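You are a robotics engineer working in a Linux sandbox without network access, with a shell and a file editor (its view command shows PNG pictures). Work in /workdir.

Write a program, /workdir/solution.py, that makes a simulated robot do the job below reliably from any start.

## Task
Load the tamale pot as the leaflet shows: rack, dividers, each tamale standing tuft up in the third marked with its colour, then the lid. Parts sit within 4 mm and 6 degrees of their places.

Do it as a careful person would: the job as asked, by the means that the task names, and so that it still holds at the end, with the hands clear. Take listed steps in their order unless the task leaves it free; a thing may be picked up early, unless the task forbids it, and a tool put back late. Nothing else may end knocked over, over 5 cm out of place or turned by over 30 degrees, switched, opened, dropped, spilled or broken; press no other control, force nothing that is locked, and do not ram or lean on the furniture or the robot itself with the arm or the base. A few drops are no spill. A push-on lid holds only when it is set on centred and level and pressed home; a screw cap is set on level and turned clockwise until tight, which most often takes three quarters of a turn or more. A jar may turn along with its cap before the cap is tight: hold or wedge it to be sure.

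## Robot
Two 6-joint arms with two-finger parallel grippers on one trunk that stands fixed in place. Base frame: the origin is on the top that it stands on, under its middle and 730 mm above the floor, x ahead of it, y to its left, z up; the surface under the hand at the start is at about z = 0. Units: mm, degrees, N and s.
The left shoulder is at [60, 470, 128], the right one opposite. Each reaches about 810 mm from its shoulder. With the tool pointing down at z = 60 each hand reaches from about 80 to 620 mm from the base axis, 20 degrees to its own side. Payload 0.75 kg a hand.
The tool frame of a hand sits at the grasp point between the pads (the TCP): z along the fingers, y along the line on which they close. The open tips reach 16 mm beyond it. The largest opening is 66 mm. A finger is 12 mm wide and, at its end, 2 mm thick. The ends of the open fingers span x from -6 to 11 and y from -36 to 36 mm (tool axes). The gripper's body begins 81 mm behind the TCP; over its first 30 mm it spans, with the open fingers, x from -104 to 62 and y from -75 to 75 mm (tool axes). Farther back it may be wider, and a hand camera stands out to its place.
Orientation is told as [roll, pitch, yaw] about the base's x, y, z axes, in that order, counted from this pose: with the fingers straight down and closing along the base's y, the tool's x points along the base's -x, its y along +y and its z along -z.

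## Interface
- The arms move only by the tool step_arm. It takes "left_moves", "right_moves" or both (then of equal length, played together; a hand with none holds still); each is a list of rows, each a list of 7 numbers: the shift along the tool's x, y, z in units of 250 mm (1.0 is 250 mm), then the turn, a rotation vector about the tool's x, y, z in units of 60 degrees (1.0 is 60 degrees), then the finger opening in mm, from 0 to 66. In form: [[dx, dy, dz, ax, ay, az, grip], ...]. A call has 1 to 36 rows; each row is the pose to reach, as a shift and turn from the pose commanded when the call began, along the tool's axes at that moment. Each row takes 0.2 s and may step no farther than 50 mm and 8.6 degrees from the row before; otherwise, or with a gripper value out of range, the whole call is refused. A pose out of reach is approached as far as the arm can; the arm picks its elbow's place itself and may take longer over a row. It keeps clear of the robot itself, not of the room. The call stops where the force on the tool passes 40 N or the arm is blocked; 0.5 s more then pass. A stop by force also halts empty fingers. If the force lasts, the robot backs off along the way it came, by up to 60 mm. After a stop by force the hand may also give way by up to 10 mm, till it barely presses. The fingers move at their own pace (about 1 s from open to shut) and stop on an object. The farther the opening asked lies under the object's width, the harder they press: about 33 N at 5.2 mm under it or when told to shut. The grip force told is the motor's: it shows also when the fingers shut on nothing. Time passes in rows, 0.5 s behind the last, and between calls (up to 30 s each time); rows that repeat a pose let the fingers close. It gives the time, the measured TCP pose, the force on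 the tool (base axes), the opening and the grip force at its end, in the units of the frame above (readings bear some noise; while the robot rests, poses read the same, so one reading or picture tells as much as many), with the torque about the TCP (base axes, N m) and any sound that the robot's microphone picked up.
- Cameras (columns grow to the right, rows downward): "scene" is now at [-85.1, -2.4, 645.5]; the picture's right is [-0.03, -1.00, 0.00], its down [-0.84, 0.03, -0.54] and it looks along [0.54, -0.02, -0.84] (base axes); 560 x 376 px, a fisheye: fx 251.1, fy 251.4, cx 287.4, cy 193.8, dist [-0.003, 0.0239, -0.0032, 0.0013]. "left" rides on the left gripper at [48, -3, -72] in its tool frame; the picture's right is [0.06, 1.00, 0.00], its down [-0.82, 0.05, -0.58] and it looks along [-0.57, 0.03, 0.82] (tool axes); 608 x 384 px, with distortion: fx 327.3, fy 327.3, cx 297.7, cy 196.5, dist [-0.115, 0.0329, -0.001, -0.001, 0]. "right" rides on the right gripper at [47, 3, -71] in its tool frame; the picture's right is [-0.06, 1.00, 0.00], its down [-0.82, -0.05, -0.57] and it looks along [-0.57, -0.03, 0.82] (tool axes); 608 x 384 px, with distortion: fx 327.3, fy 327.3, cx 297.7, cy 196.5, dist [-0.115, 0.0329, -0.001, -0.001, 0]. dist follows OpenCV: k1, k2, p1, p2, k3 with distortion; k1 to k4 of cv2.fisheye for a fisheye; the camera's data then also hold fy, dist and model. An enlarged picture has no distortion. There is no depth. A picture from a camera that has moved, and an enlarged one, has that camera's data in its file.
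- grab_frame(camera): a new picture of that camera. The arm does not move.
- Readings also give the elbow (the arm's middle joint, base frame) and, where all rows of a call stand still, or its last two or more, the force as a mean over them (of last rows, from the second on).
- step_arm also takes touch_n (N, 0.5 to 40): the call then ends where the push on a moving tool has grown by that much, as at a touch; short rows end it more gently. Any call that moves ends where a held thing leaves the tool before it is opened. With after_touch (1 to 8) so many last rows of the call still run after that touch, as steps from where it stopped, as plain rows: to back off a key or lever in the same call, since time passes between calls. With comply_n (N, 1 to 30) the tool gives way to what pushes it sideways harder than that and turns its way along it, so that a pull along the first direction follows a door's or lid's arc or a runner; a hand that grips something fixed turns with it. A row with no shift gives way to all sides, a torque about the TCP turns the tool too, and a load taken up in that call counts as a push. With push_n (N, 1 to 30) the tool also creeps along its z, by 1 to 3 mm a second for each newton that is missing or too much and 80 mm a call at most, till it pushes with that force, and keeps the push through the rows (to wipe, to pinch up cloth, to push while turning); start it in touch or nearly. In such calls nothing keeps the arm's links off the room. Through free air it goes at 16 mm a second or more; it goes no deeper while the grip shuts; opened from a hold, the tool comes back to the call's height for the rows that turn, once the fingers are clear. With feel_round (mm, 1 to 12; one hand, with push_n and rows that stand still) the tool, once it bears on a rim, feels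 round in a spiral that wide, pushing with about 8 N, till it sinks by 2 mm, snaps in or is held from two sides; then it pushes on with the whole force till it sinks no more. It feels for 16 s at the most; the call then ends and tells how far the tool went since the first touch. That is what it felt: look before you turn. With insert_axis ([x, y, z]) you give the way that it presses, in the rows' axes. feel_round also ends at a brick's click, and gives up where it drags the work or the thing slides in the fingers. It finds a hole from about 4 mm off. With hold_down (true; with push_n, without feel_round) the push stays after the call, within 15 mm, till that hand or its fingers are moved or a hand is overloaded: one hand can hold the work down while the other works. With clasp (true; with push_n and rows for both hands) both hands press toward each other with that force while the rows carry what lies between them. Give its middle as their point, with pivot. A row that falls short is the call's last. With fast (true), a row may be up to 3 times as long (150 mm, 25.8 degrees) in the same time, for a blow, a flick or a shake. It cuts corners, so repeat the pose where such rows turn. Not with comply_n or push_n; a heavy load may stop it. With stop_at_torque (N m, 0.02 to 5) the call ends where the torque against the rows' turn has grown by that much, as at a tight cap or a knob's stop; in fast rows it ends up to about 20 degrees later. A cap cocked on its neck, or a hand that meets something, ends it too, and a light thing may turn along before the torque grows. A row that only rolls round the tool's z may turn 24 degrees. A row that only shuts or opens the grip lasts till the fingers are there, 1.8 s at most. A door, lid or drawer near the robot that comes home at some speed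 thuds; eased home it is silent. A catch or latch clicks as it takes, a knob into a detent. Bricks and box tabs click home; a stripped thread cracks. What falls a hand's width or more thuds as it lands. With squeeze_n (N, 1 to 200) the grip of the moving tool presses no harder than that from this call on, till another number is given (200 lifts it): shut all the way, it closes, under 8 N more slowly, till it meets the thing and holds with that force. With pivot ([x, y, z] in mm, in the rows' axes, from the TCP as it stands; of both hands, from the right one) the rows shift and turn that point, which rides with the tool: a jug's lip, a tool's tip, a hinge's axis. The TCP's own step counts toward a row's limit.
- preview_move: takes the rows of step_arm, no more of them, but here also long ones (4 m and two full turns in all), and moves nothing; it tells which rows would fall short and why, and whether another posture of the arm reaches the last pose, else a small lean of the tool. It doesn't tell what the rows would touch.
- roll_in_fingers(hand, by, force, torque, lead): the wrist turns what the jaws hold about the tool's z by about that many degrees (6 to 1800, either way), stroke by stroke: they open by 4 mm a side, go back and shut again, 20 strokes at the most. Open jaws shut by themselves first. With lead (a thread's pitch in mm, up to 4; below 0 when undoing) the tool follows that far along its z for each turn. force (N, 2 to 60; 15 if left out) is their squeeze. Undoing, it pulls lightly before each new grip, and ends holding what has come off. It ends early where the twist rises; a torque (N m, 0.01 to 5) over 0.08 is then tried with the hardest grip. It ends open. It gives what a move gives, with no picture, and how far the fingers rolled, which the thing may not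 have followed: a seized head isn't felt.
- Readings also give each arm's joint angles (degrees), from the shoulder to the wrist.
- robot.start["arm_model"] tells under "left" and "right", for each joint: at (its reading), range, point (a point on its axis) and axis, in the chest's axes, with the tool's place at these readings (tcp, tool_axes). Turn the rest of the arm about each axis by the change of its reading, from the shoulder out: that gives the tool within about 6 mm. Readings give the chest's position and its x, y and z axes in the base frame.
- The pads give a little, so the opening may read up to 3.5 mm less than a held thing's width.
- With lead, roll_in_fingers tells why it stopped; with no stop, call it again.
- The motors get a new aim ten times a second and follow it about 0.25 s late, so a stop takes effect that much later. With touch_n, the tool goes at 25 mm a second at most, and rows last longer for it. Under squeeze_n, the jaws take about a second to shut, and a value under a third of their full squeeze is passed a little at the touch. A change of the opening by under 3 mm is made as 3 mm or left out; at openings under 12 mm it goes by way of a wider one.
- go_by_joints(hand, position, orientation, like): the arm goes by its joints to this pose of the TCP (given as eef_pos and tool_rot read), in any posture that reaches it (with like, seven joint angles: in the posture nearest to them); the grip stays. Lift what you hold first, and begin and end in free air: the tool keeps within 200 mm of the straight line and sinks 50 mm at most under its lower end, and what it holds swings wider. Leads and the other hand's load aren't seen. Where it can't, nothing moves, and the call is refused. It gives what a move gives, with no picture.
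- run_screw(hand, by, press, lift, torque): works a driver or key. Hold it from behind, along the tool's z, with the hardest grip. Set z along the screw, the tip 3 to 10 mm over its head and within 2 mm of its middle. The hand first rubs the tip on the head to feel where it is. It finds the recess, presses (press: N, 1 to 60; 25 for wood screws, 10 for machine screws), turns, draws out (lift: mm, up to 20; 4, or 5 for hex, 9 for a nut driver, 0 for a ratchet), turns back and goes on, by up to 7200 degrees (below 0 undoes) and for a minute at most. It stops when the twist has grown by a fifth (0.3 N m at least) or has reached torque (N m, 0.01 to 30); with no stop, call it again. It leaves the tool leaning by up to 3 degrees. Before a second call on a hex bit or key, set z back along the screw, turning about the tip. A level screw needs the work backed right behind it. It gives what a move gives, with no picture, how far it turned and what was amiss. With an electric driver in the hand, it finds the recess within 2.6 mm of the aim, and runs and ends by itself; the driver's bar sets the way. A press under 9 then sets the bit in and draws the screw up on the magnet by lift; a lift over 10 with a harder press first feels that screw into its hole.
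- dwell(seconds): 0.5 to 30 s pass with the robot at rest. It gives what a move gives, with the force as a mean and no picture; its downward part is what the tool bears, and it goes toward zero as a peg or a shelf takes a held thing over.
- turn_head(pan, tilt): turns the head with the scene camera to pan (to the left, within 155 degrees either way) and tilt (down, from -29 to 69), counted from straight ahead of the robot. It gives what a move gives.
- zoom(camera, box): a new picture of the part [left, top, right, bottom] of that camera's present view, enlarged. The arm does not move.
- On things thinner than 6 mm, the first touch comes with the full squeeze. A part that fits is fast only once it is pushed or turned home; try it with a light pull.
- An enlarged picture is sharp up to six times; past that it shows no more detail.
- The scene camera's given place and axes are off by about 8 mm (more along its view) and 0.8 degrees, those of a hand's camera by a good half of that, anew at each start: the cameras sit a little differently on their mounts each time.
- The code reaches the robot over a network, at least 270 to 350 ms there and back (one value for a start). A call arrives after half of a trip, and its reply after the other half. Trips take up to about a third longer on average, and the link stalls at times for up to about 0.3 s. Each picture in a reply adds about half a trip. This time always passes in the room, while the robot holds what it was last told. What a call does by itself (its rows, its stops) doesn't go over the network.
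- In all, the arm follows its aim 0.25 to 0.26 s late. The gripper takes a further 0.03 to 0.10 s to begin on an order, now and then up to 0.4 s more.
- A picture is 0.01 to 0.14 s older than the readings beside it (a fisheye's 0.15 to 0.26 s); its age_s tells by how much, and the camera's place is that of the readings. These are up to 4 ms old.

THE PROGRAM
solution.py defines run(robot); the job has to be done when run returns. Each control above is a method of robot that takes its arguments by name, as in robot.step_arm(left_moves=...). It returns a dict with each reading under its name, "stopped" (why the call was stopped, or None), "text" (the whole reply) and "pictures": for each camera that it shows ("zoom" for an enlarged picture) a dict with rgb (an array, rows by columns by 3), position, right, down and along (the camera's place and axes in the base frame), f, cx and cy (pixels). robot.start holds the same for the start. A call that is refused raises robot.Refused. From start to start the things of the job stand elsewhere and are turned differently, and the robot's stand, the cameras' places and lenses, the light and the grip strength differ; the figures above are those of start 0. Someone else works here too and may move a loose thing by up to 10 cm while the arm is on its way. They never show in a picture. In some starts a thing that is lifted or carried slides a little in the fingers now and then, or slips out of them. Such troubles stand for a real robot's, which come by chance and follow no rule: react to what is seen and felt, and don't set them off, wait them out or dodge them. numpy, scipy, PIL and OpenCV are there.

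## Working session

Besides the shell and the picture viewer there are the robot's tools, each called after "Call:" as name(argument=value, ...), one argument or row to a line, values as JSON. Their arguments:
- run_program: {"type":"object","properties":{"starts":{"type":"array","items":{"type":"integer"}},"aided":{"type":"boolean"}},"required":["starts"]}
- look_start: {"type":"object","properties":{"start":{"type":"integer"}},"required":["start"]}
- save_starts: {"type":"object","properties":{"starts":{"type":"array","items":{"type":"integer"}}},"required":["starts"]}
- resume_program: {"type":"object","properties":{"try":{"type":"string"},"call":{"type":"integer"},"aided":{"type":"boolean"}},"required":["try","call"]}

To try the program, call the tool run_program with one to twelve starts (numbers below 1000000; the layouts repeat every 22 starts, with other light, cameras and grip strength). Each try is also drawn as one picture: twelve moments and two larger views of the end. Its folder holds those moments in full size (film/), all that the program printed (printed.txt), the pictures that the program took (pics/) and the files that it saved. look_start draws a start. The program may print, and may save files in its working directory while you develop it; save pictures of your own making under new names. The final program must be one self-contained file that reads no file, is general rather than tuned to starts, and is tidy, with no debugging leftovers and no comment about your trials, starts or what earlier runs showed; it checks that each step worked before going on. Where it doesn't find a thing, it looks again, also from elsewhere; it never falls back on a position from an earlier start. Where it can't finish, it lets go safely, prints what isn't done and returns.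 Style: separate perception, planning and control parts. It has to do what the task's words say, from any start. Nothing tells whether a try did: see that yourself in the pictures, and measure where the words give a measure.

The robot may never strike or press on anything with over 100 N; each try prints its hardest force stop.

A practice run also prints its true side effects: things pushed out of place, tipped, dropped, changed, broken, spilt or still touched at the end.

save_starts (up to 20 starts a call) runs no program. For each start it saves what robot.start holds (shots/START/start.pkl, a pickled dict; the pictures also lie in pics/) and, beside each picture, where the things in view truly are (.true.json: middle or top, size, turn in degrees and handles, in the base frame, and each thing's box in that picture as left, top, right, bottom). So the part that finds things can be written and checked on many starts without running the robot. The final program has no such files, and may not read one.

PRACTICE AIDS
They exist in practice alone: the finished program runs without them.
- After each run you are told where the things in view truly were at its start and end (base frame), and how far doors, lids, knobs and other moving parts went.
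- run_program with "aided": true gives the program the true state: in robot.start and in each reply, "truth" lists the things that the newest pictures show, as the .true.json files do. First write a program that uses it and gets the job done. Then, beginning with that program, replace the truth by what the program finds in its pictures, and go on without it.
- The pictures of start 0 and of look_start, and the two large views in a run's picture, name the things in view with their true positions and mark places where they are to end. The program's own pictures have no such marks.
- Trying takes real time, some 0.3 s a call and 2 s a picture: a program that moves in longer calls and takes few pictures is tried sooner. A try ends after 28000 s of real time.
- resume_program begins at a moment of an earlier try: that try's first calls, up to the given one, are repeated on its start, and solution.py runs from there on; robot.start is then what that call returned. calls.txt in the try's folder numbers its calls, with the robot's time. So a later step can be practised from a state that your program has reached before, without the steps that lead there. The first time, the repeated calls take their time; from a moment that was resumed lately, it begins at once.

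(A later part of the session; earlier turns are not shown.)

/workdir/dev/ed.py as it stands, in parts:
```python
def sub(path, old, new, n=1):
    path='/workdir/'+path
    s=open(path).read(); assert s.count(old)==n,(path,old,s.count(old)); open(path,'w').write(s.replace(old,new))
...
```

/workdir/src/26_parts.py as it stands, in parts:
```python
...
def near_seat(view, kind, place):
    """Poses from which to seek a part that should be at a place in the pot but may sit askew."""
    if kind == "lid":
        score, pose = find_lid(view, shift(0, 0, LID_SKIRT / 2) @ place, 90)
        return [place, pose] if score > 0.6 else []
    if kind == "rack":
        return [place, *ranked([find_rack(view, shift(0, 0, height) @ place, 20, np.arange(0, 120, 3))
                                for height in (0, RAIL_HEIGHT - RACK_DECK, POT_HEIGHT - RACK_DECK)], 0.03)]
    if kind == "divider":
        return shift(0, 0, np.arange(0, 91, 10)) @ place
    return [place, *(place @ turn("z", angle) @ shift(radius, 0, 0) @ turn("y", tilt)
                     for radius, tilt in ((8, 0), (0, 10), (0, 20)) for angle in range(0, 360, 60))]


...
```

```bash
cd /workdir; cat src/60_ctrl.py src/90_job.py
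```

```text
# ======================================================================================
# Control
# ======================================================================================

FAST, SLOW = 220.0, 70.0    # mm a second


def read_pose(readings, hand):
    angles = Rotation.from_euler("xyz", readings[f"{hand}_tool_rot"], degrees=True)
    return make_pose(angles.as_matrix() @ FINGERS_DOWN, readings[f"{hand}_eef_pos"])


class Arm:
    """Moves one arm along true joint angles, making up for reading errors, sag and friction."""

    # How far each joint's aim has to lead it. The rows: always, for each 300 mm that the elbow
    # stands out from the shoulder, and for each 300 mm that the tool stands out from the wrist.
    SAG = np.array([[0, -0.57, -0.44, 0, -0.03, 0], [0, -0.8, 0, 0, 0, 0], [0, 0, -0.29, 0, -0.22, 0]])
    FRICTION = np.array([[0.17, 0.51, 0.42, 0.19, 0.24, 0.18], [0, 0.48, 0, 0, 0, 0], [0, 0, 0, 0, 0, 0]])

    def __init__(self, robot, name, calibration):
        self.robot, self.name, self.calibration = robot, name, calibration
        self.read_chain = calibration.chains[name]
        self.note(robot.start)
        self.lose_aim()
        self.opening = self.width
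        self.part, self.grasp = None, np.eye(4)

    def note(self, readings):
        self.read = self.read_chain.joints(read_pose(readings, self.name))
        self.width, self.force = readings[f"{self.name}_grip_width"], np.array(readings[f"{self.name}_wrist_force"])

    @property
    def chain(self):
        return self.calibration.true_chain(self.name)

    @property
    def joints(self):
        return self.read + self.chain.offsets

    @property
    def pose(self):
        return self.chain.pose(self.joints)

    @property
    def held_pose(self):
        return self.pose @ inv(self.grasp)

    @property
    def is_empty(self):
        """Whether the fingers have shut on nothing."""
        return self.width < 0.3

    def leads(self, joints, ways):
        """How far the aim has to lead the joints when they turn these ways (-1, 0 or 1)."""
        elbow, wrist, tool = self.read_chain.links(joints)
        out = unit((wrist - self.read_chain.shoulder) * [1, 1, 0]) / 300
        spans = (elbow - self.read_chain.shoulder, place_of(tool) - wrist)
        levers = np.stack([np.ones(out.shape[:-1]), *((span * out).sum(-1) for span in spans)], -1)
        return levers @ self.SAG + ways * (levers @ self.FRICTION) + self.bias

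    def lose_aim(self):
        """Rows count from the robot's own aim. Where that is not known, reckon it from the readings."""
        self.bias = np.zeros(6)
        self.aim = self.read_chain.pose(self.read + self.leads(self.read, 0))

    def anchor(self):
        """Give the robot an aim outright, at the place where the arm is. The tool has to be free."""
        self.lose_aim()
        angles = Rotation.from_matrix(self.aim[:3, :3] @ FINGERS_DOWN).as_euler("xyz", degrees=True)
        with contextlib.suppress(self.robot.Refused):
            self.note(self.robot.go_by_joints(hand=self.name, position=place_of(self.aim).tolist(),
                                              orientation=angles.tolist(), like=np.insert(self.read, 2, 0.0).tolist()))

    def send(self, aims, **options):
        for first in range(0, len(aims), 36):
            some = aims[first:first + 36]
            opening = float(np.clip(self.opening, 0, WIDEST))
            rows = [[*step, opening] for step in (to_step(inv(self.aim) @ some) / np.repeat([250, 60], 3)).tolist()]
            try:
                readings = self.robot.step_arm(**{f"{self.name}_moves": rows}, **options)
            except self.robot.Refused as refusal:
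                raise Trouble(f"the {self.name} arm refused a move: {refusal}") from refusal
            self.note(readings)
            self.aim = some[-1]
            if readings["stopped"] or "out of reach" in readings["text"]:
                self.lose_aim()
                if self.part and "left the tool" in (readings["stopped"] or ""):
                    raise Slip(f"the {self.part.name} has slipped")
                raise Trouble(f"the {self.name} arm did not get through: {readings['stopped'] or 'out of reach'}")

    def follow(self, path, speed, free=True):
        """Pass through a dense list of joint angles, at up to `speed` mm a second, easing in and out.

        A move that is `free` of any touch shows how far the leads are off.
        """
        goals, ways = [self.read], [np.zeros(6)]
        for joints in path - self.chain.offsets:
            moves = np.abs(joints - goals[-1]) > 0.06
            ways.append(np.where(moves, np.sign(joints - goals[-1]), ways[-1]))
            goals.append(np.where(moves, joints, goals[-1]))
        aims = goals + self.leads(np.array(goals), np.array(ways))
        aims[0] = self.read_chain.joints(self.aim)
        poses = self.read_chain.pose(aims)
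        steps = to_step(inv(poses[:-1]) @ poses[1:])
        rows = np.max([norm(steps[:, :3]) / (0.2 * speed), norm(steps[:, 3:]) / 7.5,
                       np.abs(np.diff(aims, axis=0)).max(1) / 9], 0)
        gone = np.concatenate([[0], np.cumsum(rows + 1e-6)])
        count = int(np.ceil(gone[-1] + 1.5)) if gone[-1] > 1 else 1
        pace = np.minimum(np.minimum(np.arange(1, count + 1), np.arange(count, 0, -1)) / 2.2, 1)
        marks = gone[-1] * np.cumsum(pace) / pace.sum()
        self.send(self.read_chain.pose(np.column_stack([np.interp(marks, gone, column) for column in aims.T])))
        if free:
            self.bias += 0.3 * np.clip(goals[-1] - self.read, -0.5, 0.5) * np.abs(ways[-1])

    def straight(self, goal, speed, free=True):
        self.follow(straight_way(self.chain, self.pose, goal)[1:], speed, free)

    def settle(self, goal, within):
        """Bring what the hand holds, or else the tool, to a pose. A degree counts as a millimetre."""
        for _ in range(4):
            if norm(to_step(inv(goal) @ self.held_pose) * [1, 1, 0.4, 1, 1, 1]) < within:
                break
            self.straight(goal @ self.grasp, SLOW)

    def grip(self, opening, **options):
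        self.opening = opening
        self.send(np.array([self.aim] * 2), **options)

    def rest(self):
        """Let the fingers come to a stand."""
        self.note(self.robot.dwell(seconds=2))


class Eyes:
    """Takes pictures and gives them their calibrated poses."""

    def __init__(self, robot, calibration):
        self.robot, self.calibration = robot, calibration
        self.scene = None

    def placed(self, view):
        view.pose = self.calibration.camera_pose(view.camera, view.told)
        return view

    def grab(self, camera):
        return self.placed(View(camera, self.robot.grab_frame(camera=camera)["pictures"][camera]))

    def overview(self, pan, tilt):
        self.robot.turn_head(pan=pan, tilt=tilt)
        self.scene = self.grab("scene")
        return self.scene

    def from_hand(self, arm):
        return self.without(arm, self.grab(arm.name))

    def without(self, arm, view):
        """Leave out of a view what an arm covers."""
        for finger in finger_edges(arm.width, np.linspace(FINGERTIP, -55, 13)):
            view.hide(apply(arm.pose, finger.reshape(-1, 3)))
        if view.camera == "scene":
            view.paint(view.hidden, apply(arm.pose, GRIPPER_BALLS[:, :3]), GRIPPER_BALLS[:, 3] + 3, 1)
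            view.paint(view.hidden, *forearm_balls(arm.chain, arm.joints), 1)
        return view

    def zoom(self, point, span):
        """An enlarged scene picture, about `span` mm wide at a point."""
        scene, point = self.placed(self.scene), np.asarray(point, float)
        half = min(span / 2 * scene.scale(point), scene.size.min() / 2 - 1)
        middle = np.clip(scene.project(point), half, scene.size - half)
        box = np.round([*(middle - half), *(middle + half)]).astype(int).tolist()
        return self.placed(View("scene", self.robot.zoom(camera="scene", box=box)["pictures"]["zoom"]))


# ======================================================================================
# The job: moving the parts
# ======================================================================================

# The stops on a part's way down into its seat: how far it is drawn in from the wall, and its height.
DESCENTS = {"rack": ((0, 125), (0, 107), (0, 93), (0, 76)), "divider": ((3, 124), (3, 104), (0, 90), (0, 74)),
            "tamale": ((0, 122), (0, 66), (0, 14)), "lid": ((0, 14),)}
PRESS = 2.0    # how far below its resting place a part is aimed
# The ways in which a part may have slid or swung between the fingers, in the tool frame.
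SWINGS = shift(0, 0, PINCH) @ turn("y", [-12, 12, -24, 24]) @ shift(0, 0, -PINCH)
SLIDES = np.concatenate([shift(grid([0, -9, 9], [0], [0, 9, 18])), SWINGS, shift(0, 0, 9) @ SWINGS])


class Handler:
    """Carries out transfers."""

    def __init__(self, rig, scout):
        self.rig, self.scout, self.world, self.eyes = rig, scout, rig.world, rig.eyes
        self.plan = self.seen_grasp = self.seen_share = None

    def transfer(self, plan):
        """Move a part. If that fails by anything but a slip, another grasp is preferred next time."""
        self.plan = plan
        try:
            self.move(self.rig.arms[plan.hand], plan)
        except Trouble as trouble:
            self.world.losses.insert(0, place_of(self.rig.arms[plan.hand].pose) * [1, 1, 0] + 30 * UP)
            if not isinstance(trouble, Slip):
                self.world.failed.append(plan.source @ plan.grasp)
            raise

    def move(self, arm, plan):
        self.rig.park(but=arm)
        arm.opening = plan.opening
        self.rig.travel(arm, backed(plan.source @ plan.grasp, STAND_OFF))
        self.scout.track_pot()
        self.take(arm, plan)
        if plan.shape is BY_THE_TUFT:
            self.pull(arm, plan)
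        else:
            arm.straight(raised(arm.pose, float(hover_height(self.world, plan.source))), SLOW)
            if plan.seat:
                self.put_in(arm, plan)
            else:
                self.set_down(arm, plan.target)
        self.release(arm)
        self.check(arm, plan)

    def take(self, arm, plan):
        """Close in on the part under the eye of the hand's camera, and grip it."""
        part, world, start = plan.part, self.world, arm.pose
        spread = IN_SEAT[part.kind] if world.in_pot(part.pose) else AT_REST["lying" if part.lies else part.kind]
        try:
            for distance in (0.4 * STAND_OFF, 0):
                guesses = [plan.source, *shift(polar(9.0, np.arange(0, 360, 90))) @ plan.source]
                seen = fit_part([self.eyes.from_hand(arm)], part, guesses, spread, 6, world.solids(part))
                if seen is None:
                    raise Trouble(f"the {part.name} is not where it was")
                plan.source = seen
                arm.straight(backed(seen @ plan.grasp, distance), SLOW)
            arm.settle(plan.source @ plan.grasp, 1.8)
            arm.grip(0, squeeze_n=plan.shape.squeeze)
            if arm.is_empty or not -7 < arm.width - plan.shape.width < 5:
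                raise Trouble(f"the fingers did not get hold of the {part.name}")
        except Trouble:
            arm.grip(plan.opening)
            arm.straight(start, SLOW)
            raise
        world.loose.remove(part)
        part.trail += (plan.source,)
        arm.part, arm.grasp = part, inv(plan.source) @ arm.pose

    def pull(self, arm, plan):
        tool = shift(place_of(plan.target @ plan.grasp - arm.pose) * [1, 1, 0]) @ arm.pose
        for goal in (raised(arm.pose, 6), raised(tool, 6), tool):
            arm.straight(goal, SLOW, free=False)

    def check_hold(self, arm):
        if arm.is_empty or arm.width < self.plan.shape.width - 8:
            raise Slip(f"the {arm.part.name} has slipped")

    def measure_load(self, arm):
        """Measure how the part sits in the fingers, and note how the hand's camera alone sees it."""
        self.check_hold(arm)
        part, solids = arm.part, self.world.solids()
        views = [self.eyes.from_hand(arm)]
        if self.world.in_pot(arm.held_pose):
            views.append(self.eyes.without(arm, self.eyes.zoom(apply(arm.held_pose, 20 * UP), 270)))
        for count in range(len(views), 0, -1):
            seen = fit_part(views[:count], part, arm.pose @ SLIDES @ inv(arm.grasp), IN_HAND[part.kind], 7, solids)
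            if seen is not None:
                arm.grasp = inv(seen) @ arm.pose
                fit = fitter(part)(views[:1], seen, IN_HAND[part.kind], 7)
                self.seen_grasp, self.seen_share = inv(fit.pose) @ arm.pose, fit.share
                return
        raise Trouble(f"the {part.name} does not sit in the fingers as it should")

    def has_slid(self, arm):
        """Whether the hand's camera sees the part elsewhere in the fingers than when it was measured."""
        self.check_hold(arm)
        part, view, before = arm.part, self.eyes.from_hand(arm), arm.pose @ inv(self.seen_grasp)
        view.screens = self.world.solids()
        fit, middle = fitter(part)([view], before, IN_HAND[part.kind], 7), apply(before, part.middle)
        across = np.cross(apply(fit.pose, part.middle) - middle, view.towards(middle))
        return norm(across) > 3.5 or fit.share < 0.45 * self.seen_share and part.kind != "divider"

    def target(self, plan):
        """Where the part is to go, with the pot as it stands now."""
        if not plan.seat:
            return plan.target
        place = self.world.pot @ plan.seat.pose
        return min(place @ plan.shape.alike, key=lambda pose: norm(pose[:3, 0] - plan.target[:3, 0]))

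    def put_in(self, arm, plan):
        """Bring the part over its seat, measure it there and lower it; where it catches, begin anew."""
        world, part = self.world, plan.part
        hover = float(hover_height(world, plan.target)) + 5
        plan.seat.visits += 1
        for _ in range(6):
            above = raised(self.target(plan), hover)
            self.rig.travel(arm, self.showing(arm, above) @ arm.grasp)
            self.measure_load(arm)
            if norm(to_step(inv(plan.grasp) @ arm.grasp) * [0.4, 0.4, 0.4, 1, 1, 1]) > 9:
                target = retarget(world, arm.chain, plan, arm.grasp)
                if target is None:
                    raise Trouble(f"the {part.name} has slid too far in the fingers")
                plan.target, plan.grasp = target, arm.grasp
                continue
            if part.kind == "divider":
                self.rig.travel(arm, above @ arm.grasp)
            if self.lower(arm, self.target(plan), DESCENTS[part.kind]):
                return
            arm.straight(raised(arm.pose, place_of(above - arm.held_pose)[2]), SLOW, free=False)
            self.scout.track_pot()
        raise Trouble(f"the {part.name} does not go into its place")

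    def showing(self, arm, pose):
        """A pose near the given one in which the scene camera sees a divider's face."""
        if arm.part.kind != "divider" or abs(pose[0, 1]) > 0.5:
            return pose
        middle = shift(place_of(self.world.pot))
        return min(middle @ turn("z", [-60, 60]) @ inv(middle) @ pose,
                   key=lambda turned: np.abs(arm.chain.joints(turned @ arm.grasp)[3:]).sum())

    def lower(self, arm, target, stops):
        """Lower the part stop by stop. Gives whether it came down without catching or sliding."""
        inwards = unit(place_of(self.world.pot - target) * [1, 1, 0])
        for inset, height in (*stops, (0, -PRESS)):
            goal = shift(inset * inwards + height * UP) @ target
            arm.straight(goal @ arm.grasp, SLOW, free=height > 0)
            lag = place_of(arm.held_pose)[2] - max(place_of(goal)[2], place_of(target)[2])
            if lag > 8 or lag > 4.5 and arm.force[2] > 7:
                return False
            if height > 0:
                arm.settle(goal, 1.5)
                if self.has_slid(arm):
                    return False
        return True

    def release(self, arm):
        """Open the fingers just enough, and back away along them."""
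        part = arm.part
        arm.grip(arm.width + SNUG)
        part.pose, arm.part, arm.grasp = arm.held_pose, None, np.eye(4)
        self.world.loose.append(part)
        arm.straight(backed(arm.pose, 0.4 * STAND_OFF), SLOW, free=False)
        arm.opening = max(arm.opening, self.plan.opening)
        arm.straight(backed(arm.pose, 0.6 * STAND_OFF), FAST)

    def check(self, arm, plan):
        """See that the part has stayed where it was put."""
        world, part, place = self.world, plan.part, self.target(plan)
        spread = IN_SEAT[part.kind] if plan.seat else AT_REST["lying" if part.lies else part.kind]
        guess = place if plan.shape is not BY_THE_TUFT else part.pose
        seen = fit_part([self.eyes.from_hand(arm)], part, [guess], spread, 6, world.solids(part))
        if seen is None:
            raise Trouble(f"the {part.name} is not seen where it was put")
        part.pose = seen
        if plan.seat:
            distance, angle = off_seat(part, place)
            if distance > 7 or angle > 7:
                raise Trouble(f"the {part.name} does not sit right")
            world.loose.remove(part)
            part.pose, plan.seat.part = blend(place, seen, [0.5])[0], part

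    def set_down(self, arm, pose):
        """Bring the part over a place of rest and lower it until it bears."""
        self.rig.travel(arm, raised(pose, float(hover_height(self.world, pose))) @ arm.grasp)
        if self.plan.shape is not BY_THE_BODY:
            with contextlib.suppress(Trouble):
                self.measure_load(arm)
        for height in (22, 14, 7, 2, -PRESS):
            if arm.is_empty:
                raise Slip(f"the {arm.part.name} has slipped")
            arm.straight(raised(pose, height) @ arm.grasp, SLOW, free=False)
            if place_of(arm.held_pose - pose)[2] > height + 5:
                break

    def let_go(self):
        """Empty the hand: what it still holds goes back to where it came from."""
        arm = self.plan and self.rig.arms[self.plan.hand]
        if not arm or not arm.part:
            return
        arm.rest()
        if not arm.is_empty and self.plan.shape is not BY_THE_TUFT:
            self.set_down(arm, self.plan.source)
        if arm.is_empty:
            arm.part, arm.grasp = None, np.eye(4)
            arm.straight(raised(arm.pose, 40), SLOW)
        else:
            self.release(arm)


class Job:
    """Takes the leaflet's steps in their order, and looks anew after each setback."""

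    MOST_SETBACKS, MOST_IDLE_ROUNDS, MOST_TRANSFERS = 20, 3, 60

    def __init__(self, robot):
        self.rig = Rig(robot)
        self.world, self.scout = self.rig.world, Scout(self.rig)
        self.handler = Handler(self.rig, self.scout)
        self.transfers = self.idle_rounds = 0

    def begin(self):
        self.rig.park()
        self.scout.locate_pot()
        self.scout.survey(self.scout.calibrate())

    def resume(self):
        self.handler.let_go()
        self.scout.inspect()
        self.scout.survey()

    def load(self):
        """Fill the open seats. The contents are inspected before the lid goes on, and the lid after."""
        world = self.world
        while world.open_seats and self.transfers < self.MOST_TRANSFERS:
            plan = next_transfer(world, self.rig.chains)
            if plan is None:
                self.idle_rounds += 1
                raise Trouble(f"no {world.open_seats[0].name} is within reach")
            self.transfers, self.idle_rounds = self.transfers + 1, 0
            self.handler.transfer(plan)
            if plan.seat and all(seat.kind == "lid" for seat in world.open_seats):
                self.scout.inspect()

    def run(self):
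        for _ in range(self.MOST_SETBACKS):
            try:
                (self.resume if self.world.parts else self.begin)()
                self.load()
                break
            except Trouble as trouble:
                print("Setback:", trouble)
            if self.idle_rounds == self.MOST_IDLE_ROUNDS:
                break
        for step in (self.handler.let_go, self.rig.park):
            with contextlib.suppress(Trouble):
                step()
        left = [seat.name for seat in self.world.seats if not seat.part] if self.world.seats else ["everything"]
        print("Not done, not in place: " + ", ".join(left) if left else "Done: the pot is loaded and the lid is on.")


def run(robot):
    Job(robot).run()
```

```bash
cd /workdir; cat dev/build.sh; cat dev/ed.py; cat dev/judge.py | head -60; python3 - <<'E'
import sys; sys.path.insert(0,'dev')
from ed import sub
sub('src/26_parts.py','np.arange(0, 91, 10)) @ place','np.arange(0, 81, 10)) @ place',1)
E
dev/build.sh none; tail -30 solution.py
```

```text
#!/bin/bash
cd /workdir
cat src/*.py > dev/core.py
if [ -n "$1" ]; then cat dev/core.py dev/harness.py dev/restore.py dev/$1.py > solution.py; else cp dev/core.py solution.py; fi
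python3 -c "import solution"
def sub(path, old, new, n=1):
    path='/workdir/'+path
    s=open(path).read(); assert s.count(old)==n,(path,old,s.count(old)); open(path,'w').write(s.replace(old,new))
def between(path, first, last, new):
    path='/workdir/'+path
    s=open(path).read(); a=s.index(first); b=s.index(last,a) if last else len(s); open(path,'w').write(s[:a]+new+s[b:])
import sys, glob, pickle, numpy as np
sys.path.insert(0, '/workdir/dev')
from core import *
np.set_printoptions(suppress=True, linewidth=200, precision=1)
allerr = []
for pre in sys.argv[1:]:
  for d in sorted(glob.glob('/workdir/runs/%s*' % pre)):
    try: L = pickle.load(open(d + '/log.pkl', 'rb'))
    except Exception: continue
    V = [v for v in L['views'] if v['truth']]
    if not V: continue
    ex = [f for f in L['fits'] if f['caller'] == 'examine' and f['kind'] == 'tamale']
    if not ex: continue
    last = ex[-1]; T = {}
    for i in last['views']:
        for t in L['views'][i]['truth']: T[(t['name'], tuple(t['centre']))] = t
    T = list(T.values())
    pots = [t for v in V for t in v['truth'] if t['name'] == 'tamale pot' and v['n'] <= last['n']]
    p = pots[-1]; P = upright([*p['centre'][:2], 9], p['yaw'] + 90)
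    seats = leaflet_seats(dict(pink=180, red=60, green=-60))
    errs = []
    for s in seats[1:-1]:
        c = apply(P @ s.pose, [0, 0, 50])
        C = [t for t in T if t['name'] == s.name]
        if not C: errs.append(np.nan); continue
        t = min(C, key=lambda t: norm(c - t['centre']))
        errs.append(norm((c - t['centre'])[:2]))
    lid = [t for t in V[-1]['truth'] if 'lid' in t['name'] and 'pot' in t['name']]
    allerr.append(errs)
    print(d[-11:], 'pot', p['centre'][:2], p['yaw'], np.array(errs), 'lid', lid and np.array(lid[0]['centre']) - [*p['centre'][:2], 166])
a = np.array(allerr)[:, 3:].ravel(); print(np.nanpercentile(a, [50, 90, 97, 100]))
    try:
        (work if 'work' in globals() else _run)(spy)
    except Exception:
        dbg(traceback.format_exc()); real(traceback.format_exc()[-600:])
    finally:
        dbg(at(), 'end')
        with open('log.pkl', 'wb') as f: pickle.dump(LOG, f)

def restored_cal(L):
    s = L['start']; c = L['cal']
    chains = {h: Chain(s['arm_model'][h], np.array(s['chest position'])) for h in HANDS}
    cal = Calibration(chains, c['mounts']); cal.errors, cal.first_pot = c['errors'], c['first_pot']
    return cal
def restored_world(L, cal, k=-1):
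    w = L['worlds'][k][1]
    def part(p): return p and Part(p['kind'], p['pose'], p['colour'], tuple(p['trail']))
    W = World(fixed_solids([c.shoulder for c in cal.chains.values()]), w['pot'], w['thirds'], w['board'], list(w['stands']), [part(p) for p in w['loose']])
    W.seats = leaflet_seats(W.thirds); W.losses = list(w.get('losses', []))
    for s, o in zip(W.seats, w['seats']): s.part, s.visits = part(o['part']), o['visits']
    return W
def restored_job(spy, path):
    L = pickle.load(open(path + '/log.pkl', 'rb'))
    spy.start = {**L['start'], **spy.dwell(seconds=0.5)}
    rig = Rig.__new__(Rig); rig.calibration = restored_cal(L)
    rig.arms = {h: Arm(spy, h, rig.calibration) for h in HANDS}; rig.eyes = Eyes(spy, rig.calibration)
    rig.world = restored_world(L, rig.calibration); rig.eyes.scene = rig.eyes.grab('scene'); RIGS.append(rig)
    job = Job.__new__(Job); job.rig, job.world, job.scout = rig, rig.world, Scout(rig)
    job.handler = Handler(rig, job.scout); job.transfers = job.idle_rounds = 0
    return job
```

Call:
run_program(
  starts=[154,155,156,157,158,159,160,161,162,163,164,165],
  aided=true,
)

```text
start 154: the program ran to its end; ended at 911 s after 595 calls; force stops 0; side effects: none; picture: runs/030_start154/film.png
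truly, at the start (base frame, mm): steaming rack middle [200.0, 234.0, 61.0], turned -173.0 degrees; divider middle [447.0, -170.0, 58.0], turned 0.0 degrees; divider middle [447.0, -240.0, 58.0], turned 0.0 degrees; divider middle [447.0, -310.0, 58.0], turned 0.0 degrees; green tamale middle [313.0, -466.0, 19.0], turned -179.0 degrees; green tamale middle [76.0, -336.0, 20.0], turned 90.0 degrees; green tamale middle [309.0, -312.0, 59.0], turned -20.0 degrees; red tamale middle [122.0, -119.0, 50.0], turned -177.0 degrees; red tamale middle [477.0, -85.0, 59.0], turned 92.0 degrees; red tamale middle [474.0, -378.0, 59.0], turned 99.0 degrees; pink tamale middle [61.0, -251.0, 50.0], turned 36.0 degrees; pink tamale middle [263.0, -248.0, 59.0], turned -169.0 degrees; pink tamale middle [342.0, -242.0, 59.0], turned -74.0 degrees; tamale pot lid middle [485.0, 336.0, 31.0], turned 13.0 degrees; tamale pot middle [332.0, -2.0, 80.0], turned -90.0 degrees; milk fudge middle [230.0, 701.0, 9.0], turned 176.0 degrees
truly, at the end (base frame, mm): tamale pot lid middle [332.0, -1.0, 166.0], turned -28.0 degrees; milk fudge middle [230.0, 701.0, 9.0], turned 176.0 degrees; coconut bar middle [90.0, 691.0, 9.0], turned -175.0 degrees; pink gift box right inner wall middle [120.0, 768.0, 1.0], turned to 0.0 degrees (shut 90.0, open 0.0); pink gift box right lid wing middle [280.0, 839.0, 1.0], turned to 0.0 degrees (shut 90.0, open 0.0); pink gift box right back ear middle [198.0, 829.0, 1.0], turned to 0.0 degrees (shut 90.0, open 0.0); pink gift box right wall top middle [120.0, 796.0, 1.0], turned to 0.0 degrees (shut 90.0, open 0.0)
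truly, parts that move: pink gift box right inner wall turns from 90 (shut) to 0 (open) degrees: 0 at the start, 0 to 0 on the way, 0 at the end; pink gift box right lid wing turns from 90 (shut) to 0 (open) degrees: 0 at the start, 0 to 0 on the way, 0 at the end; pink gift box right back ear turns from 90 (shut) to 0 (open) degrees: 0 at the start, 0 to 0 on the way, 0 at the end; pink gift box right wall top turns from 90 (shut) to 0 (open) degrees: 0 at the start, 0 to 0 on the way, 0 at the end
Done: the pot is loaded and the lid is on.

start 155: the program ran to its end; ended at 892 s after 577 calls; force stops 0; side effects: none; picture: runs/030_start155/film.png
truly, at the start (base frame, mm): steaming rack middle [249.0, 213.0, 63.0], turned -90.0 degrees; divider middle [447.0, -170.0, 58.0], turned 0.0 degrees; divider middle [447.0, -240.0, 58.0], turned 0.0 degrees; divider middle [447.0, -310.0, 58.0], turned 0.0 degrees; green tamale middle [193.0, 55.0, 59.0], turned 25.0 degrees; green tamale middle [85.0, -97.0, 20.0], turned -89.0 degrees; green tamale middle [202.0, -473.0, 19.0], turned 0.0 degrees; red tamale middle [271.0, -179.0, 59.0], turned -20.0 degrees; red tamale middle [484.0, 81.0, 59.0], turned -4.0 degrees; red tamale middle [440.0, -376.0, 59.0], turned -53.0 degrees; pink tamale middle [64.0, -185.0, 50.0], turned -97.0 degrees; pink tamale middle [257.0, -335.0, 59.0], turned 145.0 degrees; pink tamale middle [599.0, -337.0, 19.0], turned 94.0 degrees; tamale pot lid middle [420.0, 290.0, 31.0], turned -90.0 degrees; milk fudge middle [230.0, 701.0, 9.0], turned 176.0 degrees; coconut bar middle [90.0, 691.0, 9.0], turned -175.0 degrees
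truly, at the end (base frame, mm): tamale pot lid middle [332.0, -2.0, 166.0], turned -120.0 degrees; milk fudge middle [230.0, 701.0, 9.0], turned 176.0 degrees; coconut bar middle [90.0, 691.0, 9.0], turned -175.0 degrees; pink gift box right inner wall middle [120.0, 768.0, 1.0], turned to 0.0 degrees (shut 90.0, open 0.0); pink gift box right lid wing middle [280.0, 839.0, 1.0], turned to 0.0 degrees (shut 90.0, open 0.0); pink gift box right back ear middle [198.0, 829.0, 1.0], turned to 0.0 degrees (shut 90.0, open 0.0)
truly, parts that move: pink gift box right inner wall turns from 90 (shut) to 0 (open) degrees: 0 at the start, 0 to 0 on the way, 0 at the end; pink gift box right lid wing turns from 90 (shut) to 0 (open) degrees: 0 at the start, 0 to 0 on the way, 0 at the end; pink gift box right back ear turns from 90 (shut) to 0 (open) degrees: 0 at the start, 0 to 0 on the way, 0 at the end
Done: the pot is loaded and the lid is on.

start 156: the program ran to its end; ended at 1427 s after 892 calls; force stops 0; side effects: none; picture: runs/030_start156/film.png
truly, at the start (base frame, mm): steaming rack middle [249.0, 213.0, 63.0], turned -90.0 degrees; divider middle [447.0, -170.0, 58.0], turned 0.0 degrees; divider middle [447.0, -240.0, 58.0], turned 0.0 degrees; divider middle [447.0, -310.0, 58.0], turned 0.0 degrees; green tamale middle [265.0, -270.0, 59.0], turned -34.0 degrees; green tamale middle [304.0, -388.0, 59.0], turned -150.0 degrees; green tamale middle [-2.0, -226.0, 50.0], turned -42.0 degrees; red tamale middle [168.0, -236.0, 59.0], turned 78.0 degrees; red tamale middle [365.0, -178.0, 59.0], turned 155.0 degrees; red tamale middle [425.0, -412.0, 50.0], turned 128.0 degrees; pink tamale middle [62.0, -107.0, 50.0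], turned -156.0 degrees; pink tamale middle [102.0, 15.0, 50.0], turned 172.0 degrees; pink tamale middle [342.0, -242.0, 59.0], turned -74.0 degrees; tamale pot lid middle [420.0, 290.0, 31.0], turned -90.0 degrees; milk fudge middle [230.0, 701.0, 9.0], turned 176.0 degrees
truly, at the end (base frame, mm): steaming rack middle [336.0, 1.0, 67.0], turned -88.0 degrees; divider middle [311.0, 42.0, 88.0], turned 122.0 degrees; divider middle [385.0, 3.0, 88.0], turned 1.0 degrees; divider middle [595.0, -240.0, 3.0], turned -176.0 degrees; green tamale middle [265.0, -270.0, 59.0], turned -34.0 degrees; green tamale middle [304.0, -388.0, 59.0], turned -150.0 degrees; green tamale middle [-2.0, -226.0, 50.0], turned -42.0 degrees; red tamale middle [168.0, -236.0, 59.0], turned 78.0 degrees; red tamale middle [365.0, -178.0, 59.0], turned 155.0 degrees; red tamale middle [425.0, -412.0, 50.0], turned 128.0 degrees; pink tamale middle [62.0, -107.0, 50.0], turned -156.0 degrees; pink tamale middle [102.0, 15.0, 50.0], turned 172.0 degrees; pink tamale middle [342.0, -242.0, 59.0], turned -74.0 degrees; tamale pot lid middle [420.0, 290.0, 31.0], turned -90.0 degrees; milk fudge middle [230.0, 701.0, 9.0], turned 176.0 degrees; coconut bar middle [90.0, 691.0, 9.0], turned -175.0 degrees
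Setback: the divider has slid too far in the fingers
Setback: no divider is within reach
Setback: the divider is not where it was
Setback: no divider is within reach
Setback: the fingers did not get hold of the divider
Setback: the divider is not where it was
Setback: the divider is not where it was
Setback: the divider is not where it was
Setback: the divider is not where it was
Setback: the divider is not where it was
Setback: no divider is within reach
Setback: no divider is within reach
Setback: no divider is within reach
Not done, not in place: divider, pink tamale, pink tamale, pink tamale, red tamale, red tamale, red tamale, green tamale, green tamale, green tamale, lid

start 157: the program ran to its end; ended at 683 s after 410 calls; force stops 0; side effects: none; picture: runs/030_start157/film.png
truly, at the start (base frame, mm): steaming rack middle [198.0, 280.0, 61.0], turned 177.0 degrees; divider middle [447.0, -170.0, 58.0], turned 0.0 degrees; divider middle [447.0, -240.0, 58.0], turned 0.0 degrees; divider middle [447.0, -310.0, 58.0], turned 0.0 degrees; green tamale middle [79.0, -55.0, 19.0], turned 89.0 degrees; green tamale middle [160.0, 45.0, 59.0], turned -142.0 degrees; green tamale middle [81.0, -162.0, 50.0], turned -66.0 degrees; red tamale middle [249.0, -376.0, 59.0], turned 91.0 degrees; red tamale middle [478.0, -118.0, 59.0], turned -14.0 degrees; red tamale middle [359.0, -252.0, 59.0], turned -100.0 degrees; pink tamale middle [176.0, -256.0, 59.0], turned 154.0 degrees; pink tamale middle [260.0, -263.0, 59.0], turned -62.0 degrees; pink tamale middle [458.0, -372.0, 59.0], turned -180.0 degrees; tamale pot lid middle [498.0, 351.0, 31.0], turned 0.0 degrees; milk fudge middle [230.0, 701.0, 9.0], turned 176.0 degrees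; coconut bar middle [90.0, 691.0, 9.0], turned -175.0 degrees
truly, at the end (base frame, mm): steaming rack middle [333.0, -2.0, 67.0], turned 150.0 degrees; divider middle [308.0, 40.0, 88.0], turned 121.0 degrees; divider middle [378.0, -1.0, 88.0], turned 0.0 degrees; divider middle [442.0, -264.0, 28.0], turned 0.0 degrees; green tamale middle [79.0, -55.0, 19.0], turned 89.0 degrees; green tamale middle [160.0, 45.0, 59.0], turned -142.0 degrees; green tamale middle [81.0, -162.0, 50.0], turned -66.0 degrees; red tamale middle [249.0, -376.0, 59.0], turned 91.0 degrees; red tamale middle [478.0, -118.0, 59.0], turned -14.0 degrees; red tamale middle [359.0, -252.0, 59.0], turned -100.0 degrees; pink tamale middle [176.0, -256.0, 59.0], turned 154.0 degrees; pink tamale middle [260.0, -263.0, 59.0], turned -62.0 degrees; pink tamale middle [458.0, -372.0, 59.0], turned -179.0 degrees; tamale pot lid middle [498.0, 351.0, 31.0], turned 0.0 degrees; milk fudge middle [230.0, 701.0, 9.0], turned 176.0 degrees; coconut bar middle [90.0, 691.0, 9.0], turned -175.0 degrees
Setback: the divider has slid too far in the fingers
Setback: no divider is within reach
Setback: no divider is within reach
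Setback: no divider is within reach
Not done, not in place: divider, pink tamale, pink tamale, pink tamale, red tamale, red tamale, red tamale, green tamale, green tamale, green tamale, lid

start 158: the program ran to its end; ended at 732 s after 494 calls; force stops 0; side effects: none; picture: runs/030_start158/film.png
truly, at the start (base frame, mm): steaming rack middle [198.0, 292.0, 61.0], turned -78.0 degrees; divider middle [447.0, -170.0, 58.0], turned 0.0 degrees; divider middle [447.0, -240.0, 58.0], turned 0.0 degrees; divider middle [447.0, -310.0, 58.0], turned 0.0 degrees; green tamale middle [205.0, -118.0, 59.0], turned -3.0 degrees; green tamale middle [202.0, -378.0, 59.0], turned 139.0 degrees; green tamale middle [266.0, -218.0, 59.0], turned 35.0 degrees; red tamale middle [127.0, 35.0, 50.0], turned -12.0 degrees; red tamale middle [342.0, -172.0, 59.0], turned 98.0 degrees; red tamale middle [347.0, -366.0, 59.0], turned -30.0 degrees; pink tamale middle [163.0, -286.0, 59.0], turned -88.0 degrees; pink tamale middle [84.0, -191.0, 19.0], turned -92.0 degrees; pink tamale middle [315.0, -288.0, 59.0], turned -34.0 degrees; tamale pot lid middle [420.0, 290.0, 31.0], turned -90.0 degrees; milk fudge middle [230.0, 701.0, 9.0], turned 176.0 degrees
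truly, at the end (base frame, mm): tamale pot lid middle [332.0, -2.0, 166.0], turned -120.0 degrees; milk fudge middle [230.0, 701.0, 9.0], turned 176.0 degrees; coconut bar middle [90.0, 691.0, 9.0], turned -175.0 degrees; pink gift box right inner wall middle [120.0, 768.0, 1.0], turned to 0.0 degrees (shut 90.0, open 0.0); pink gift box right lid wing middle [280.0, 839.0, 1.0], turned to 0.0 degrees (shut 90.0, open 0.0); pink gift box right back ear middle [198.0, 829.0, 1.0], turned to 0.0 degrees (shut 90.0, open 0.0)
truly, parts that move: pink gift box right inner wall turns from 90 (shut) to 0 (open) degrees: 0 at the start, 0 to 0 on the way, 0 at the end; pink gift box right lid wing turns from 90 (shut) to 0 (open) degrees: 0 at the start, 0 to 0 on the way, 0 at the end; pink gift box right back ear turns from 90 (shut) to 0 (open) degrees: 0 at the start, 0 to 0 on the way, 0 at the end
Done: the pot is loaded and the lid is on.

start 159: the program ran to its end; ended at 825 s after 553 calls; force stops 0; side effects: none; picture: runs/030_start159/film.png
truly, at the start (base frame, mm): steaming rack middle [181.0, 281.0, 61.0], turned 154.0 degrees; divider middle [447.0, -170.0, 58.0], turned 0.0 degrees; divider middle [447.0, -240.0, 58.0], turned 0.0 degrees; divider middle [447.0, -310.0, 58.0], turned 0.0 degrees; green tamale middle [116.0, -7.0, 50.0], turned -61.0 degrees; green tamale middle [15.0, -159.0, 50.0], turned 105.0 degrees; green tamale middle [230.0, -467.0, 19.0], turned -179.0 degrees; red tamale middle [67.0, -75.0, 50.0], turned 99.0 degrees; red tamale middle [342.0, -172.0, 59.0], turned 98.0 degrees; red tamale middle [502.0, -361.0, 59.0], turned 34.0 degrees; pink tamale middle [218.0, -292.0, 59.0], turned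 119.0 degrees; pink tamale middle [200.0, -224.0, 59.0], turned -121.0 degrees; pink tamale middle [329.0, -337.0, 59.0], turned -87.0 degrees; tamale pot lid middle [465.0, 363.0, 31.0], turned -28.0 degrees; milk fudge middle [230.0, 701.0, 9.0], turned 176.0 degrees
truly, at the end (base frame, mm): tamale pot lid middle [331.0, -3.0, 166.0], turned -78.0 degrees; milk fudge middle [230.0, 701.0, 9.0], turned 176.0 degrees; coconut bar middle [90.0, 691.0, 9.0], turned -175.0 degrees; pink gift box right inner wall middle [120.0, 768.0, 1.0], turned to 0.0 degrees (shut 90.0, open 0.0); pink gift box right lid wing middle [280.0, 839.0, 1.0], turned to 0.0 degrees (shut 90.0, open 0.0); pink gift box right back ear middle [198.0, 829.0, 1.0], turned to 0.0 degrees (shut 90.0, open 0.0)
truly, parts that move: pink gift box right inner wall turns from 90 (shut) to 0 (open) degrees: 0 at the start, 0 to 0 on the way, 0 at the end; pink gift box right lid wing turns from 90 (shut) to 0 (open) degrees: 0 at the start, 0 to 0 on the way, 0 at the end; pink gift box right back ear turns from 90 (shut) to 0 (open) degrees: 0 at the start, 0 to 0 on the way, 0 at the end
Setback: the divider has slipped
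Done: the pot is loaded and the lid is on.

start 160: the program ran to its end; ended at 741 s after 495 calls; force stops 0; side effects: none; picture: runs/030_start160/film.png
truly, at the start (base frame, mm): steaming rack middle [177.0, 282.0, 58.0], turned -31.0 degrees; divider middle [447.0, -170.0, 58.0], turned 0.0 degrees; divider middle [447.0, -240.0, 58.0], turned 0.0 degrees; divider middle [447.0, -310.0, 58.0], turned 0.0 degrees; green tamale middle [32.0, -87.0, 50.0], turned -80.0 degrees; green tamale middle [248.0, -253.0, 59.0], turned -43.0 degrees; green tamale middle [266.0, -376.0, 59.0], turned 165.0 degrees; red tamale middle [73.0, -274.0, 19.0], turned 90.0 degrees; red tamale middle [467.0, 88.0, 59.0], turned -157.0 degrees; red tamale middle [445.0, -379.0, 59.0], turned -137.0 degrees; pink tamale middle [199.0, -354.0, 59.0], turned -171.0 degrees; pink tamale middle [182.0, 51.0, 59.0], turned -51.0 degrees; pink tamale middle [363.0, -386.0, 59.0], turned -96.0 degrees; tamale pot lid middle [420.0, 290.0, 31.0], turned -90.0 degrees; milk fudge middle [230.0, 701.0, 9.0], turned 176.0 degrees; tamale pot middle [332.0, -2.0, 80.0], turned -90.0 degrees
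truly, at the end (base frame, mm): tamale pot lid middle [334.0, -3.0, 166.0], turned -120.0 degrees; milk fudge middle [230.0, 701.0, 9.0], turned 176.0 degrees; coconut bar middle [90.0, 691.0, 9.0], turned -175.0 degrees; pink gift box right inner wall middle [120.0, 768.0, 1.0], turned to 0.0 degrees (shut 90.0, open 0.0); pink gift box right lid wing middle [280.0, 839.0, 1.0], turned to 0.0 degrees (shut 90.0, open 0.0); pink gift box right back ear middle [198.0, 829.0, 1.0], turned to 0.0 degrees (shut 90.0, open 0.0)
truly, parts that move: pink gift box right inner wall turns from 90 (shut) to 0 (open) degrees: 0 at the start, 0 to 0 on the way, 0 at the end; pink gift box right lid wing turns from 90 (shut) to 0 (open) degrees: 0 at the start, 0 to 0 on the way, 0 at the end; pink gift box right back ear turns from 90 (shut) to 0 (open) degrees: 0 at the start, 0 to 0 on the way, 0 at the end
Done: the pot is loaded and the lid is on.

start 161: the program ran to its end; ended at 841 s after 543 calls; force stops 0; side effects: none; picture: runs/030_start161/film.png
truly, at the start (base frame, mm): steaming rack middle [249.0, 213.0, 63.0], turned -90.0 degrees; divider middle [447.0, -170.0, 58.0], turned 0.0 degrees; divider middle [447.0, -240.0, 58.0], turned 0.0 degrees; divider middle [447.0, -310.0, 58.0], turned 0.0 degrees; green tamale middle [118.0, -203.0, 50.0], turned 110.0 degrees; green tamale middle [189.0, -120.0, 59.0], turned 58.0 degrees; green tamale middle [118.0, -307.0, 50.0], turned -89.0 degrees; red tamale middle [265.0, -468.0, 20.0], turned 180.0 degrees; red tamale middle [350.0, -196.0, 59.0], turned -160.0 degrees; red tamale middle [443.0, -375.0, 59.0], turned -148.0 degrees; pink tamale middle [66.0, -77.0, 50.0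], turned 46.0 degrees; pink tamale middle [82.0, 70.0, 19.0], turned -88.0 degrees; pink tamale middle [318.0, -292.0, 59.0], turned -10.0 degrees; tamale pot lid middle [492.0, 359.0, 31.0], turned 71.0 degrees; milk fudge middle [230.0, 701.0, 9.0], turned 176.0 degrees; coconut bar middle [90.0, 691.0, 9.0], turned -175.0 degrees
truly, at the end (base frame, mm): tamale pot lid middle [332.0, -2.0, 166.0], turned 21.0 degrees; milk fudge middle [230.0, 701.0, 9.0], turned 176.0 degrees; coconut bar middle [90.0, 691.0, 9.0], turned -175.0 degrees; pink gift box right inner wall middle [120.0, 768.0, 1.0], turned to 0.0 degrees (shut 90.0, open 0.0); pink gift box right lid wing middle [280.0, 839.0, 1.0], turned to 0.0 degrees (shut 90.0, open 0.0)
truly, parts that move: pink gift box right inner wall turns from 90 (shut) to 0 (open) degrees: 0 at the start, 0 to 0 on the way, 0 at the end; pink gift box right lid wing turns from 90 (shut) to 0 (open) degrees: 0 at the start, 0 to 0 on the way, 0 at the end
Done: the pot is loaded and the lid is on.

start 162: the program ran to its end; ended at 847 s after 573 calls; force stops 0; side effects: none; picture: runs/030_start162/film.png
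truly, at the start (base frame, mm): steaming rack middle [165.0, 263.0, 61.0], turned 162.0 degrees; divider middle [447.0, -170.0, 58.0], turned 0.0 degrees; divider middle [447.0, -240.0, 58.0], turned 0.0 degrees; divider middle [447.0, -310.0, 58.0], turned 0.0 degrees; green tamale middle [190.0, -122.0, 59.0], turned 119.0 degrees; green tamale middle [33.0, -204.0, 50.0], turned 174.0 degrees; green tamale middle [262.0, -473.0, 19.0], turned 5.0 degrees; red tamale middle [273.0, -242.0, 59.0], turned -52.0 degrees; red tamale middle [342.0, -172.0, 59.0], turned 98.0 degrees; red tamale middle [528.0, -470.0, 20.0], turned 179.0 degrees; pink tamale middle [172.0, -319.0, 59.0], turned -103.0 degrees; pink tamale middle [193.0, -252.0, 59.0], turned -55.0 degrees; pink tamale middle [342.0, -242.0, 59.0], turned -74.0 degrees; tamale pot lid middle [420.0, 290.0, 31.0], turned -90.0 degrees; milk fudge middle [230.0, 701.0, 9.0], turned 176.0 degrees
truly, at the end (base frame, mm): tamale pot lid middle [333.0, -1.0, 166.0], turned -120.0 degrees; milk fudge middle [230.0, 701.0, 9.0], turned 176.0 degrees; coconut bar middle [90.0, 691.0, 9.0], turned -175.0 degrees; pink gift box right inner wall middle [120.0, 768.0, 1.0], turned to 0.0 degrees (shut 90.0, open 0.0); pink gift box right lid wing middle [280.0, 839.0, 1.0], turned to 0.0 degrees (shut 90.0, open 0.0); pink gift box right back ear middle [198.0, 829.0, 1.0], turned to 0.0 degrees (shut 90.0, open 0.0)
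truly, parts that move: pink gift box right inner wall turns from 90 (shut) to 0 (open) degrees: 0 at the start, 0 to 0 on the way, 0 at the end; pink gift box right lid wing turns from 90 (shut) to 0 (open) degrees: 0 at the start, 0 to 0 on the way, 0 at the end; pink gift box right back ear turns from 90 (shut) to 0 (open) degrees: 0 at the start, 0 to 0 on the way, 0 at the end
Setback: the red tamale has slipped
Done: the pot is loaded and the lid is on.

start 163: the program ran to its end; ended at 798 s after 529 calls; force stops 0; side effects: none; picture: runs/030_start163/film.png
truly, at the start (base frame, mm): steaming rack middle [227.0, 270.0, 63.0], turned -72.0 degrees; divider middle [447.0, -170.0, 58.0], turned 0.0 degrees; divider middle [447.0, -240.0, 58.0], turned 0.0 degrees; divider middle [447.0, -310.0, 58.0], turned 0.0 degrees; green tamale middle [54.0, -306.0, 50.0], turned -164.0 degrees; green tamale middle [230.0, -474.0, 19.0], turned 4.0 degrees; green tamale middle [90.0, 27.0, 50.0], turned -34.0 degrees; red tamale middle [31.0, -120.0, 50.0], turned -28.0 degrees; red tamale middle [342.0, -172.0, 59.0], turned 98.0 degrees; red tamale middle [321.0, -376.0, 59.0], turned -62.0 degrees; pink tamale middle [203.0, -274.0, 59.0], turned 103.0 degrees; pink tamale middle [184.0, -26.0, 59.0], turned -135.0 degrees; pink tamale middle [325.0, -288.0, 59.0], turned 71.0 degrees; tamale pot lid middle [475.0, 372.0, 31.0], turned 69.0 degrees; tamale pot middle [332.0, -2.0, 80.0], turned -90.0 degrees; steamer board middle [337.0, -2.0, 14.0], turned -90.0 degrees
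truly, at the end (base frame, mm): tamale pot lid middle [335.0, -2.0, 166.0], turned 19.0 degrees; milk fudge middle [230.0, 701.0, 9.0], turned 176.0 degrees; coconut bar middle [90.0, 691.0, 9.0], turned -175.0 degrees; pink gift box right inner wall middle [120.0, 768.0, 1.0], turned to 0.0 degrees (shut 90.0, open 0.0); pink gift box right lid wing middle [280.0, 839.0, 1.0], turned to 0.0 degrees (shut 90.0, open 0.0); pink gift box right back ear middle [198.0, 829.0, 1.0], turned to 0.0 degrees (shut 90.0, open 0.0)
truly, parts that move: pink gift box right inner wall turns from 90 (shut) to 0 (open) degrees: 0 at the start, 0 to 0 on the way, 0 at the end; pink gift box right lid wing turns from 90 (shut) to 0 (open) degrees: 0 at the start, 0 to 0 on the way, 0 at the end; pink gift box right back ear turns from 90 (shut) to 0 (open) degrees: 0 at the start, 0 to 0 on the way, 0 at the end
Done: the pot is loaded and the lid is on.

start 164: the program ran to its end; ended at 880 s after 549 calls; force stops 0; side effects: none; picture: runs/030_start164/film.png
truly, at the start (base frame, mm): steaming rack middle [249.0, 213.0, 63.0], turned -90.0 degrees; divider middle [447.0, -170.0, 58.0], turned 0.0 degrees; divider middle [447.0, -240.0, 58.0], turned 0.0 degrees; divider middle [447.0, -310.0, 58.0], turned 0.0 degrees; green tamale middle [73.0, -138.0, 20.0], turned -90.0 degrees; green tamale middle [63.0, -265.0, 50.0], turned 114.0 degrees; green tamale middle [163.0, -52.0, 59.0], turned 74.0 degrees; red tamale middle [-8.0, -261.0, 50.0], turned -163.0 degrees; red tamale middle [358.0, -358.0, 59.0], turned -77.0 degrees; pink tamale middle [249.0, -382.0, 59.0], turned 139.0 degrees; pink tamale middle [272.0, -172.0, 59.0],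 turned -121.0 degrees; pink tamale middle [342.0, -242.0, 59.0], turned -74.0 degrees; tamale pot lid middle [420.0, 290.0, 31.0], turned -90.0 degrees; tamale pot middle [332.0, -2.0, 80.0], turned -90.0 degrees; steamer board middle [337.0, -2.0, 14.0], turned -90.0 degrees; milk fudge middle [230.0, 701.0, 9.0], turned 176.0 degrees
truly, at the end (base frame, mm): tamale pot lid middle [334.0, -2.0, 166.0], turned -120.0 degrees; milk fudge middle [230.0, 701.0, 9.0], turned 176.0 degrees; coconut bar middle [90.0, 691.0, 9.0], turned -175.0 degrees; pink gift box right inner wall middle [120.0, 768.0, 1.0], turned to 0.0 degrees (shut 90.0, open 0.0); pink gift box right lid wing middle [280.0, 839.0, 1.0], turned to 0.0 degrees (shut 90.0, open 0.0); pink gift box right back ear middle [198.0, 829.0, 1.0], turned to 0.0 degrees (shut 90.0, open 0.0)
truly, parts that move: pink gift box right inner wall turns from 90 (shut) to 0 (open) degrees: 0 at the start, 0 to 0 on the way, 0 at the end; pink gift box right lid wing turns from 90 (shut) to 0 (open) degrees: 0 at the start, 0 to 0 on the way, 0 at the end; pink gift box right back ear turns from 90 (shut) to 0 (open) degrees: 0 at the start, 0 to 0 on the way, 0 at the end
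Setback: the rack is not where it was
Done: the pot is loaded and the lid is on.

start 165: the program ran to its end; ended at 828 s after 548 calls; force stops 0; side effects: none; picture: runs/030_start165/film.png
truly, at the start (base frame, mm): steaming rack middle [177.0, 242.0, 61.0], turned -83.0 degrees; divider middle [447.0, -170.0, 58.0], turned 0.0 degrees; divider middle [447.0, -240.0, 58.0], turned 0.0 degrees; divider middle [447.0, -310.0, 58.0], turned 0.0 degrees; green tamale middle [94.0, -174.0, 50.0], turned 96.0 degrees; green tamale middle [259.0, -207.0, 59.0], turned -98.0 degrees; green tamale middle [272.0, -312.0, 59.0], turned 4.0 degrees; red tamale middle [74.0, -306.0, 50.0], turned 85.0 degrees; red tamale middle [449.0, -472.0, 20.0], turned -2.0 degrees; pink tamale middle [271.0, -378.0, 59.0], turned 98.0 degrees; pink tamale middle [201.0, -380.0, 59.0], turned 124.0 degrees; pink tamale middle [353.0, -274.0, 59.0], turned -155.0 degrees; tamale pot lid middle [420.0, 290.0, 31.0], turned -90.0 degrees; milk fudge middle [230.0, 701.0, 9.0], turned 176.0 degrees
truly, at the end (base frame, mm): tamale pot lid middle [333.0, -2.0, 166.0], turned -120.0 degrees; milk fudge middle [230.0, 701.0, 9.0], turned 176.0 degrees; coconut bar middle [90.0, 691.0, 9.0], turned -175.0 degrees; pink gift box right inner wall middle [120.0, 768.0, 1.0], turned to 0.0 degrees (shut 90.0, open 0.0); pink gift box right lid wing middle [280.0, 839.0, 1.0], turned to 0.0 degrees (shut 90.0, open 0.0); pink gift box right back ear middle [198.0, 829.0, 1.0], turned to 0.0 degrees (shut 90.0, open 0.0)
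truly, parts that move: pink gift box right inner wall turns from 90 (shut) to 0 (open) degrees: 0 at the start, 0 to 0 on the way, 0 at the end; pink gift box right lid wing turns from 90 (shut) to 0 (open) degrees: 0 at the start, 0 to 0 on the way, 0 at the end; pink gift box right back ear turns from 90 (shut) to 0 (open) degrees: 0 at the start, 0 to 0 on the way, 0 at the end
Done: the pot is loaded and the lid is on.
```

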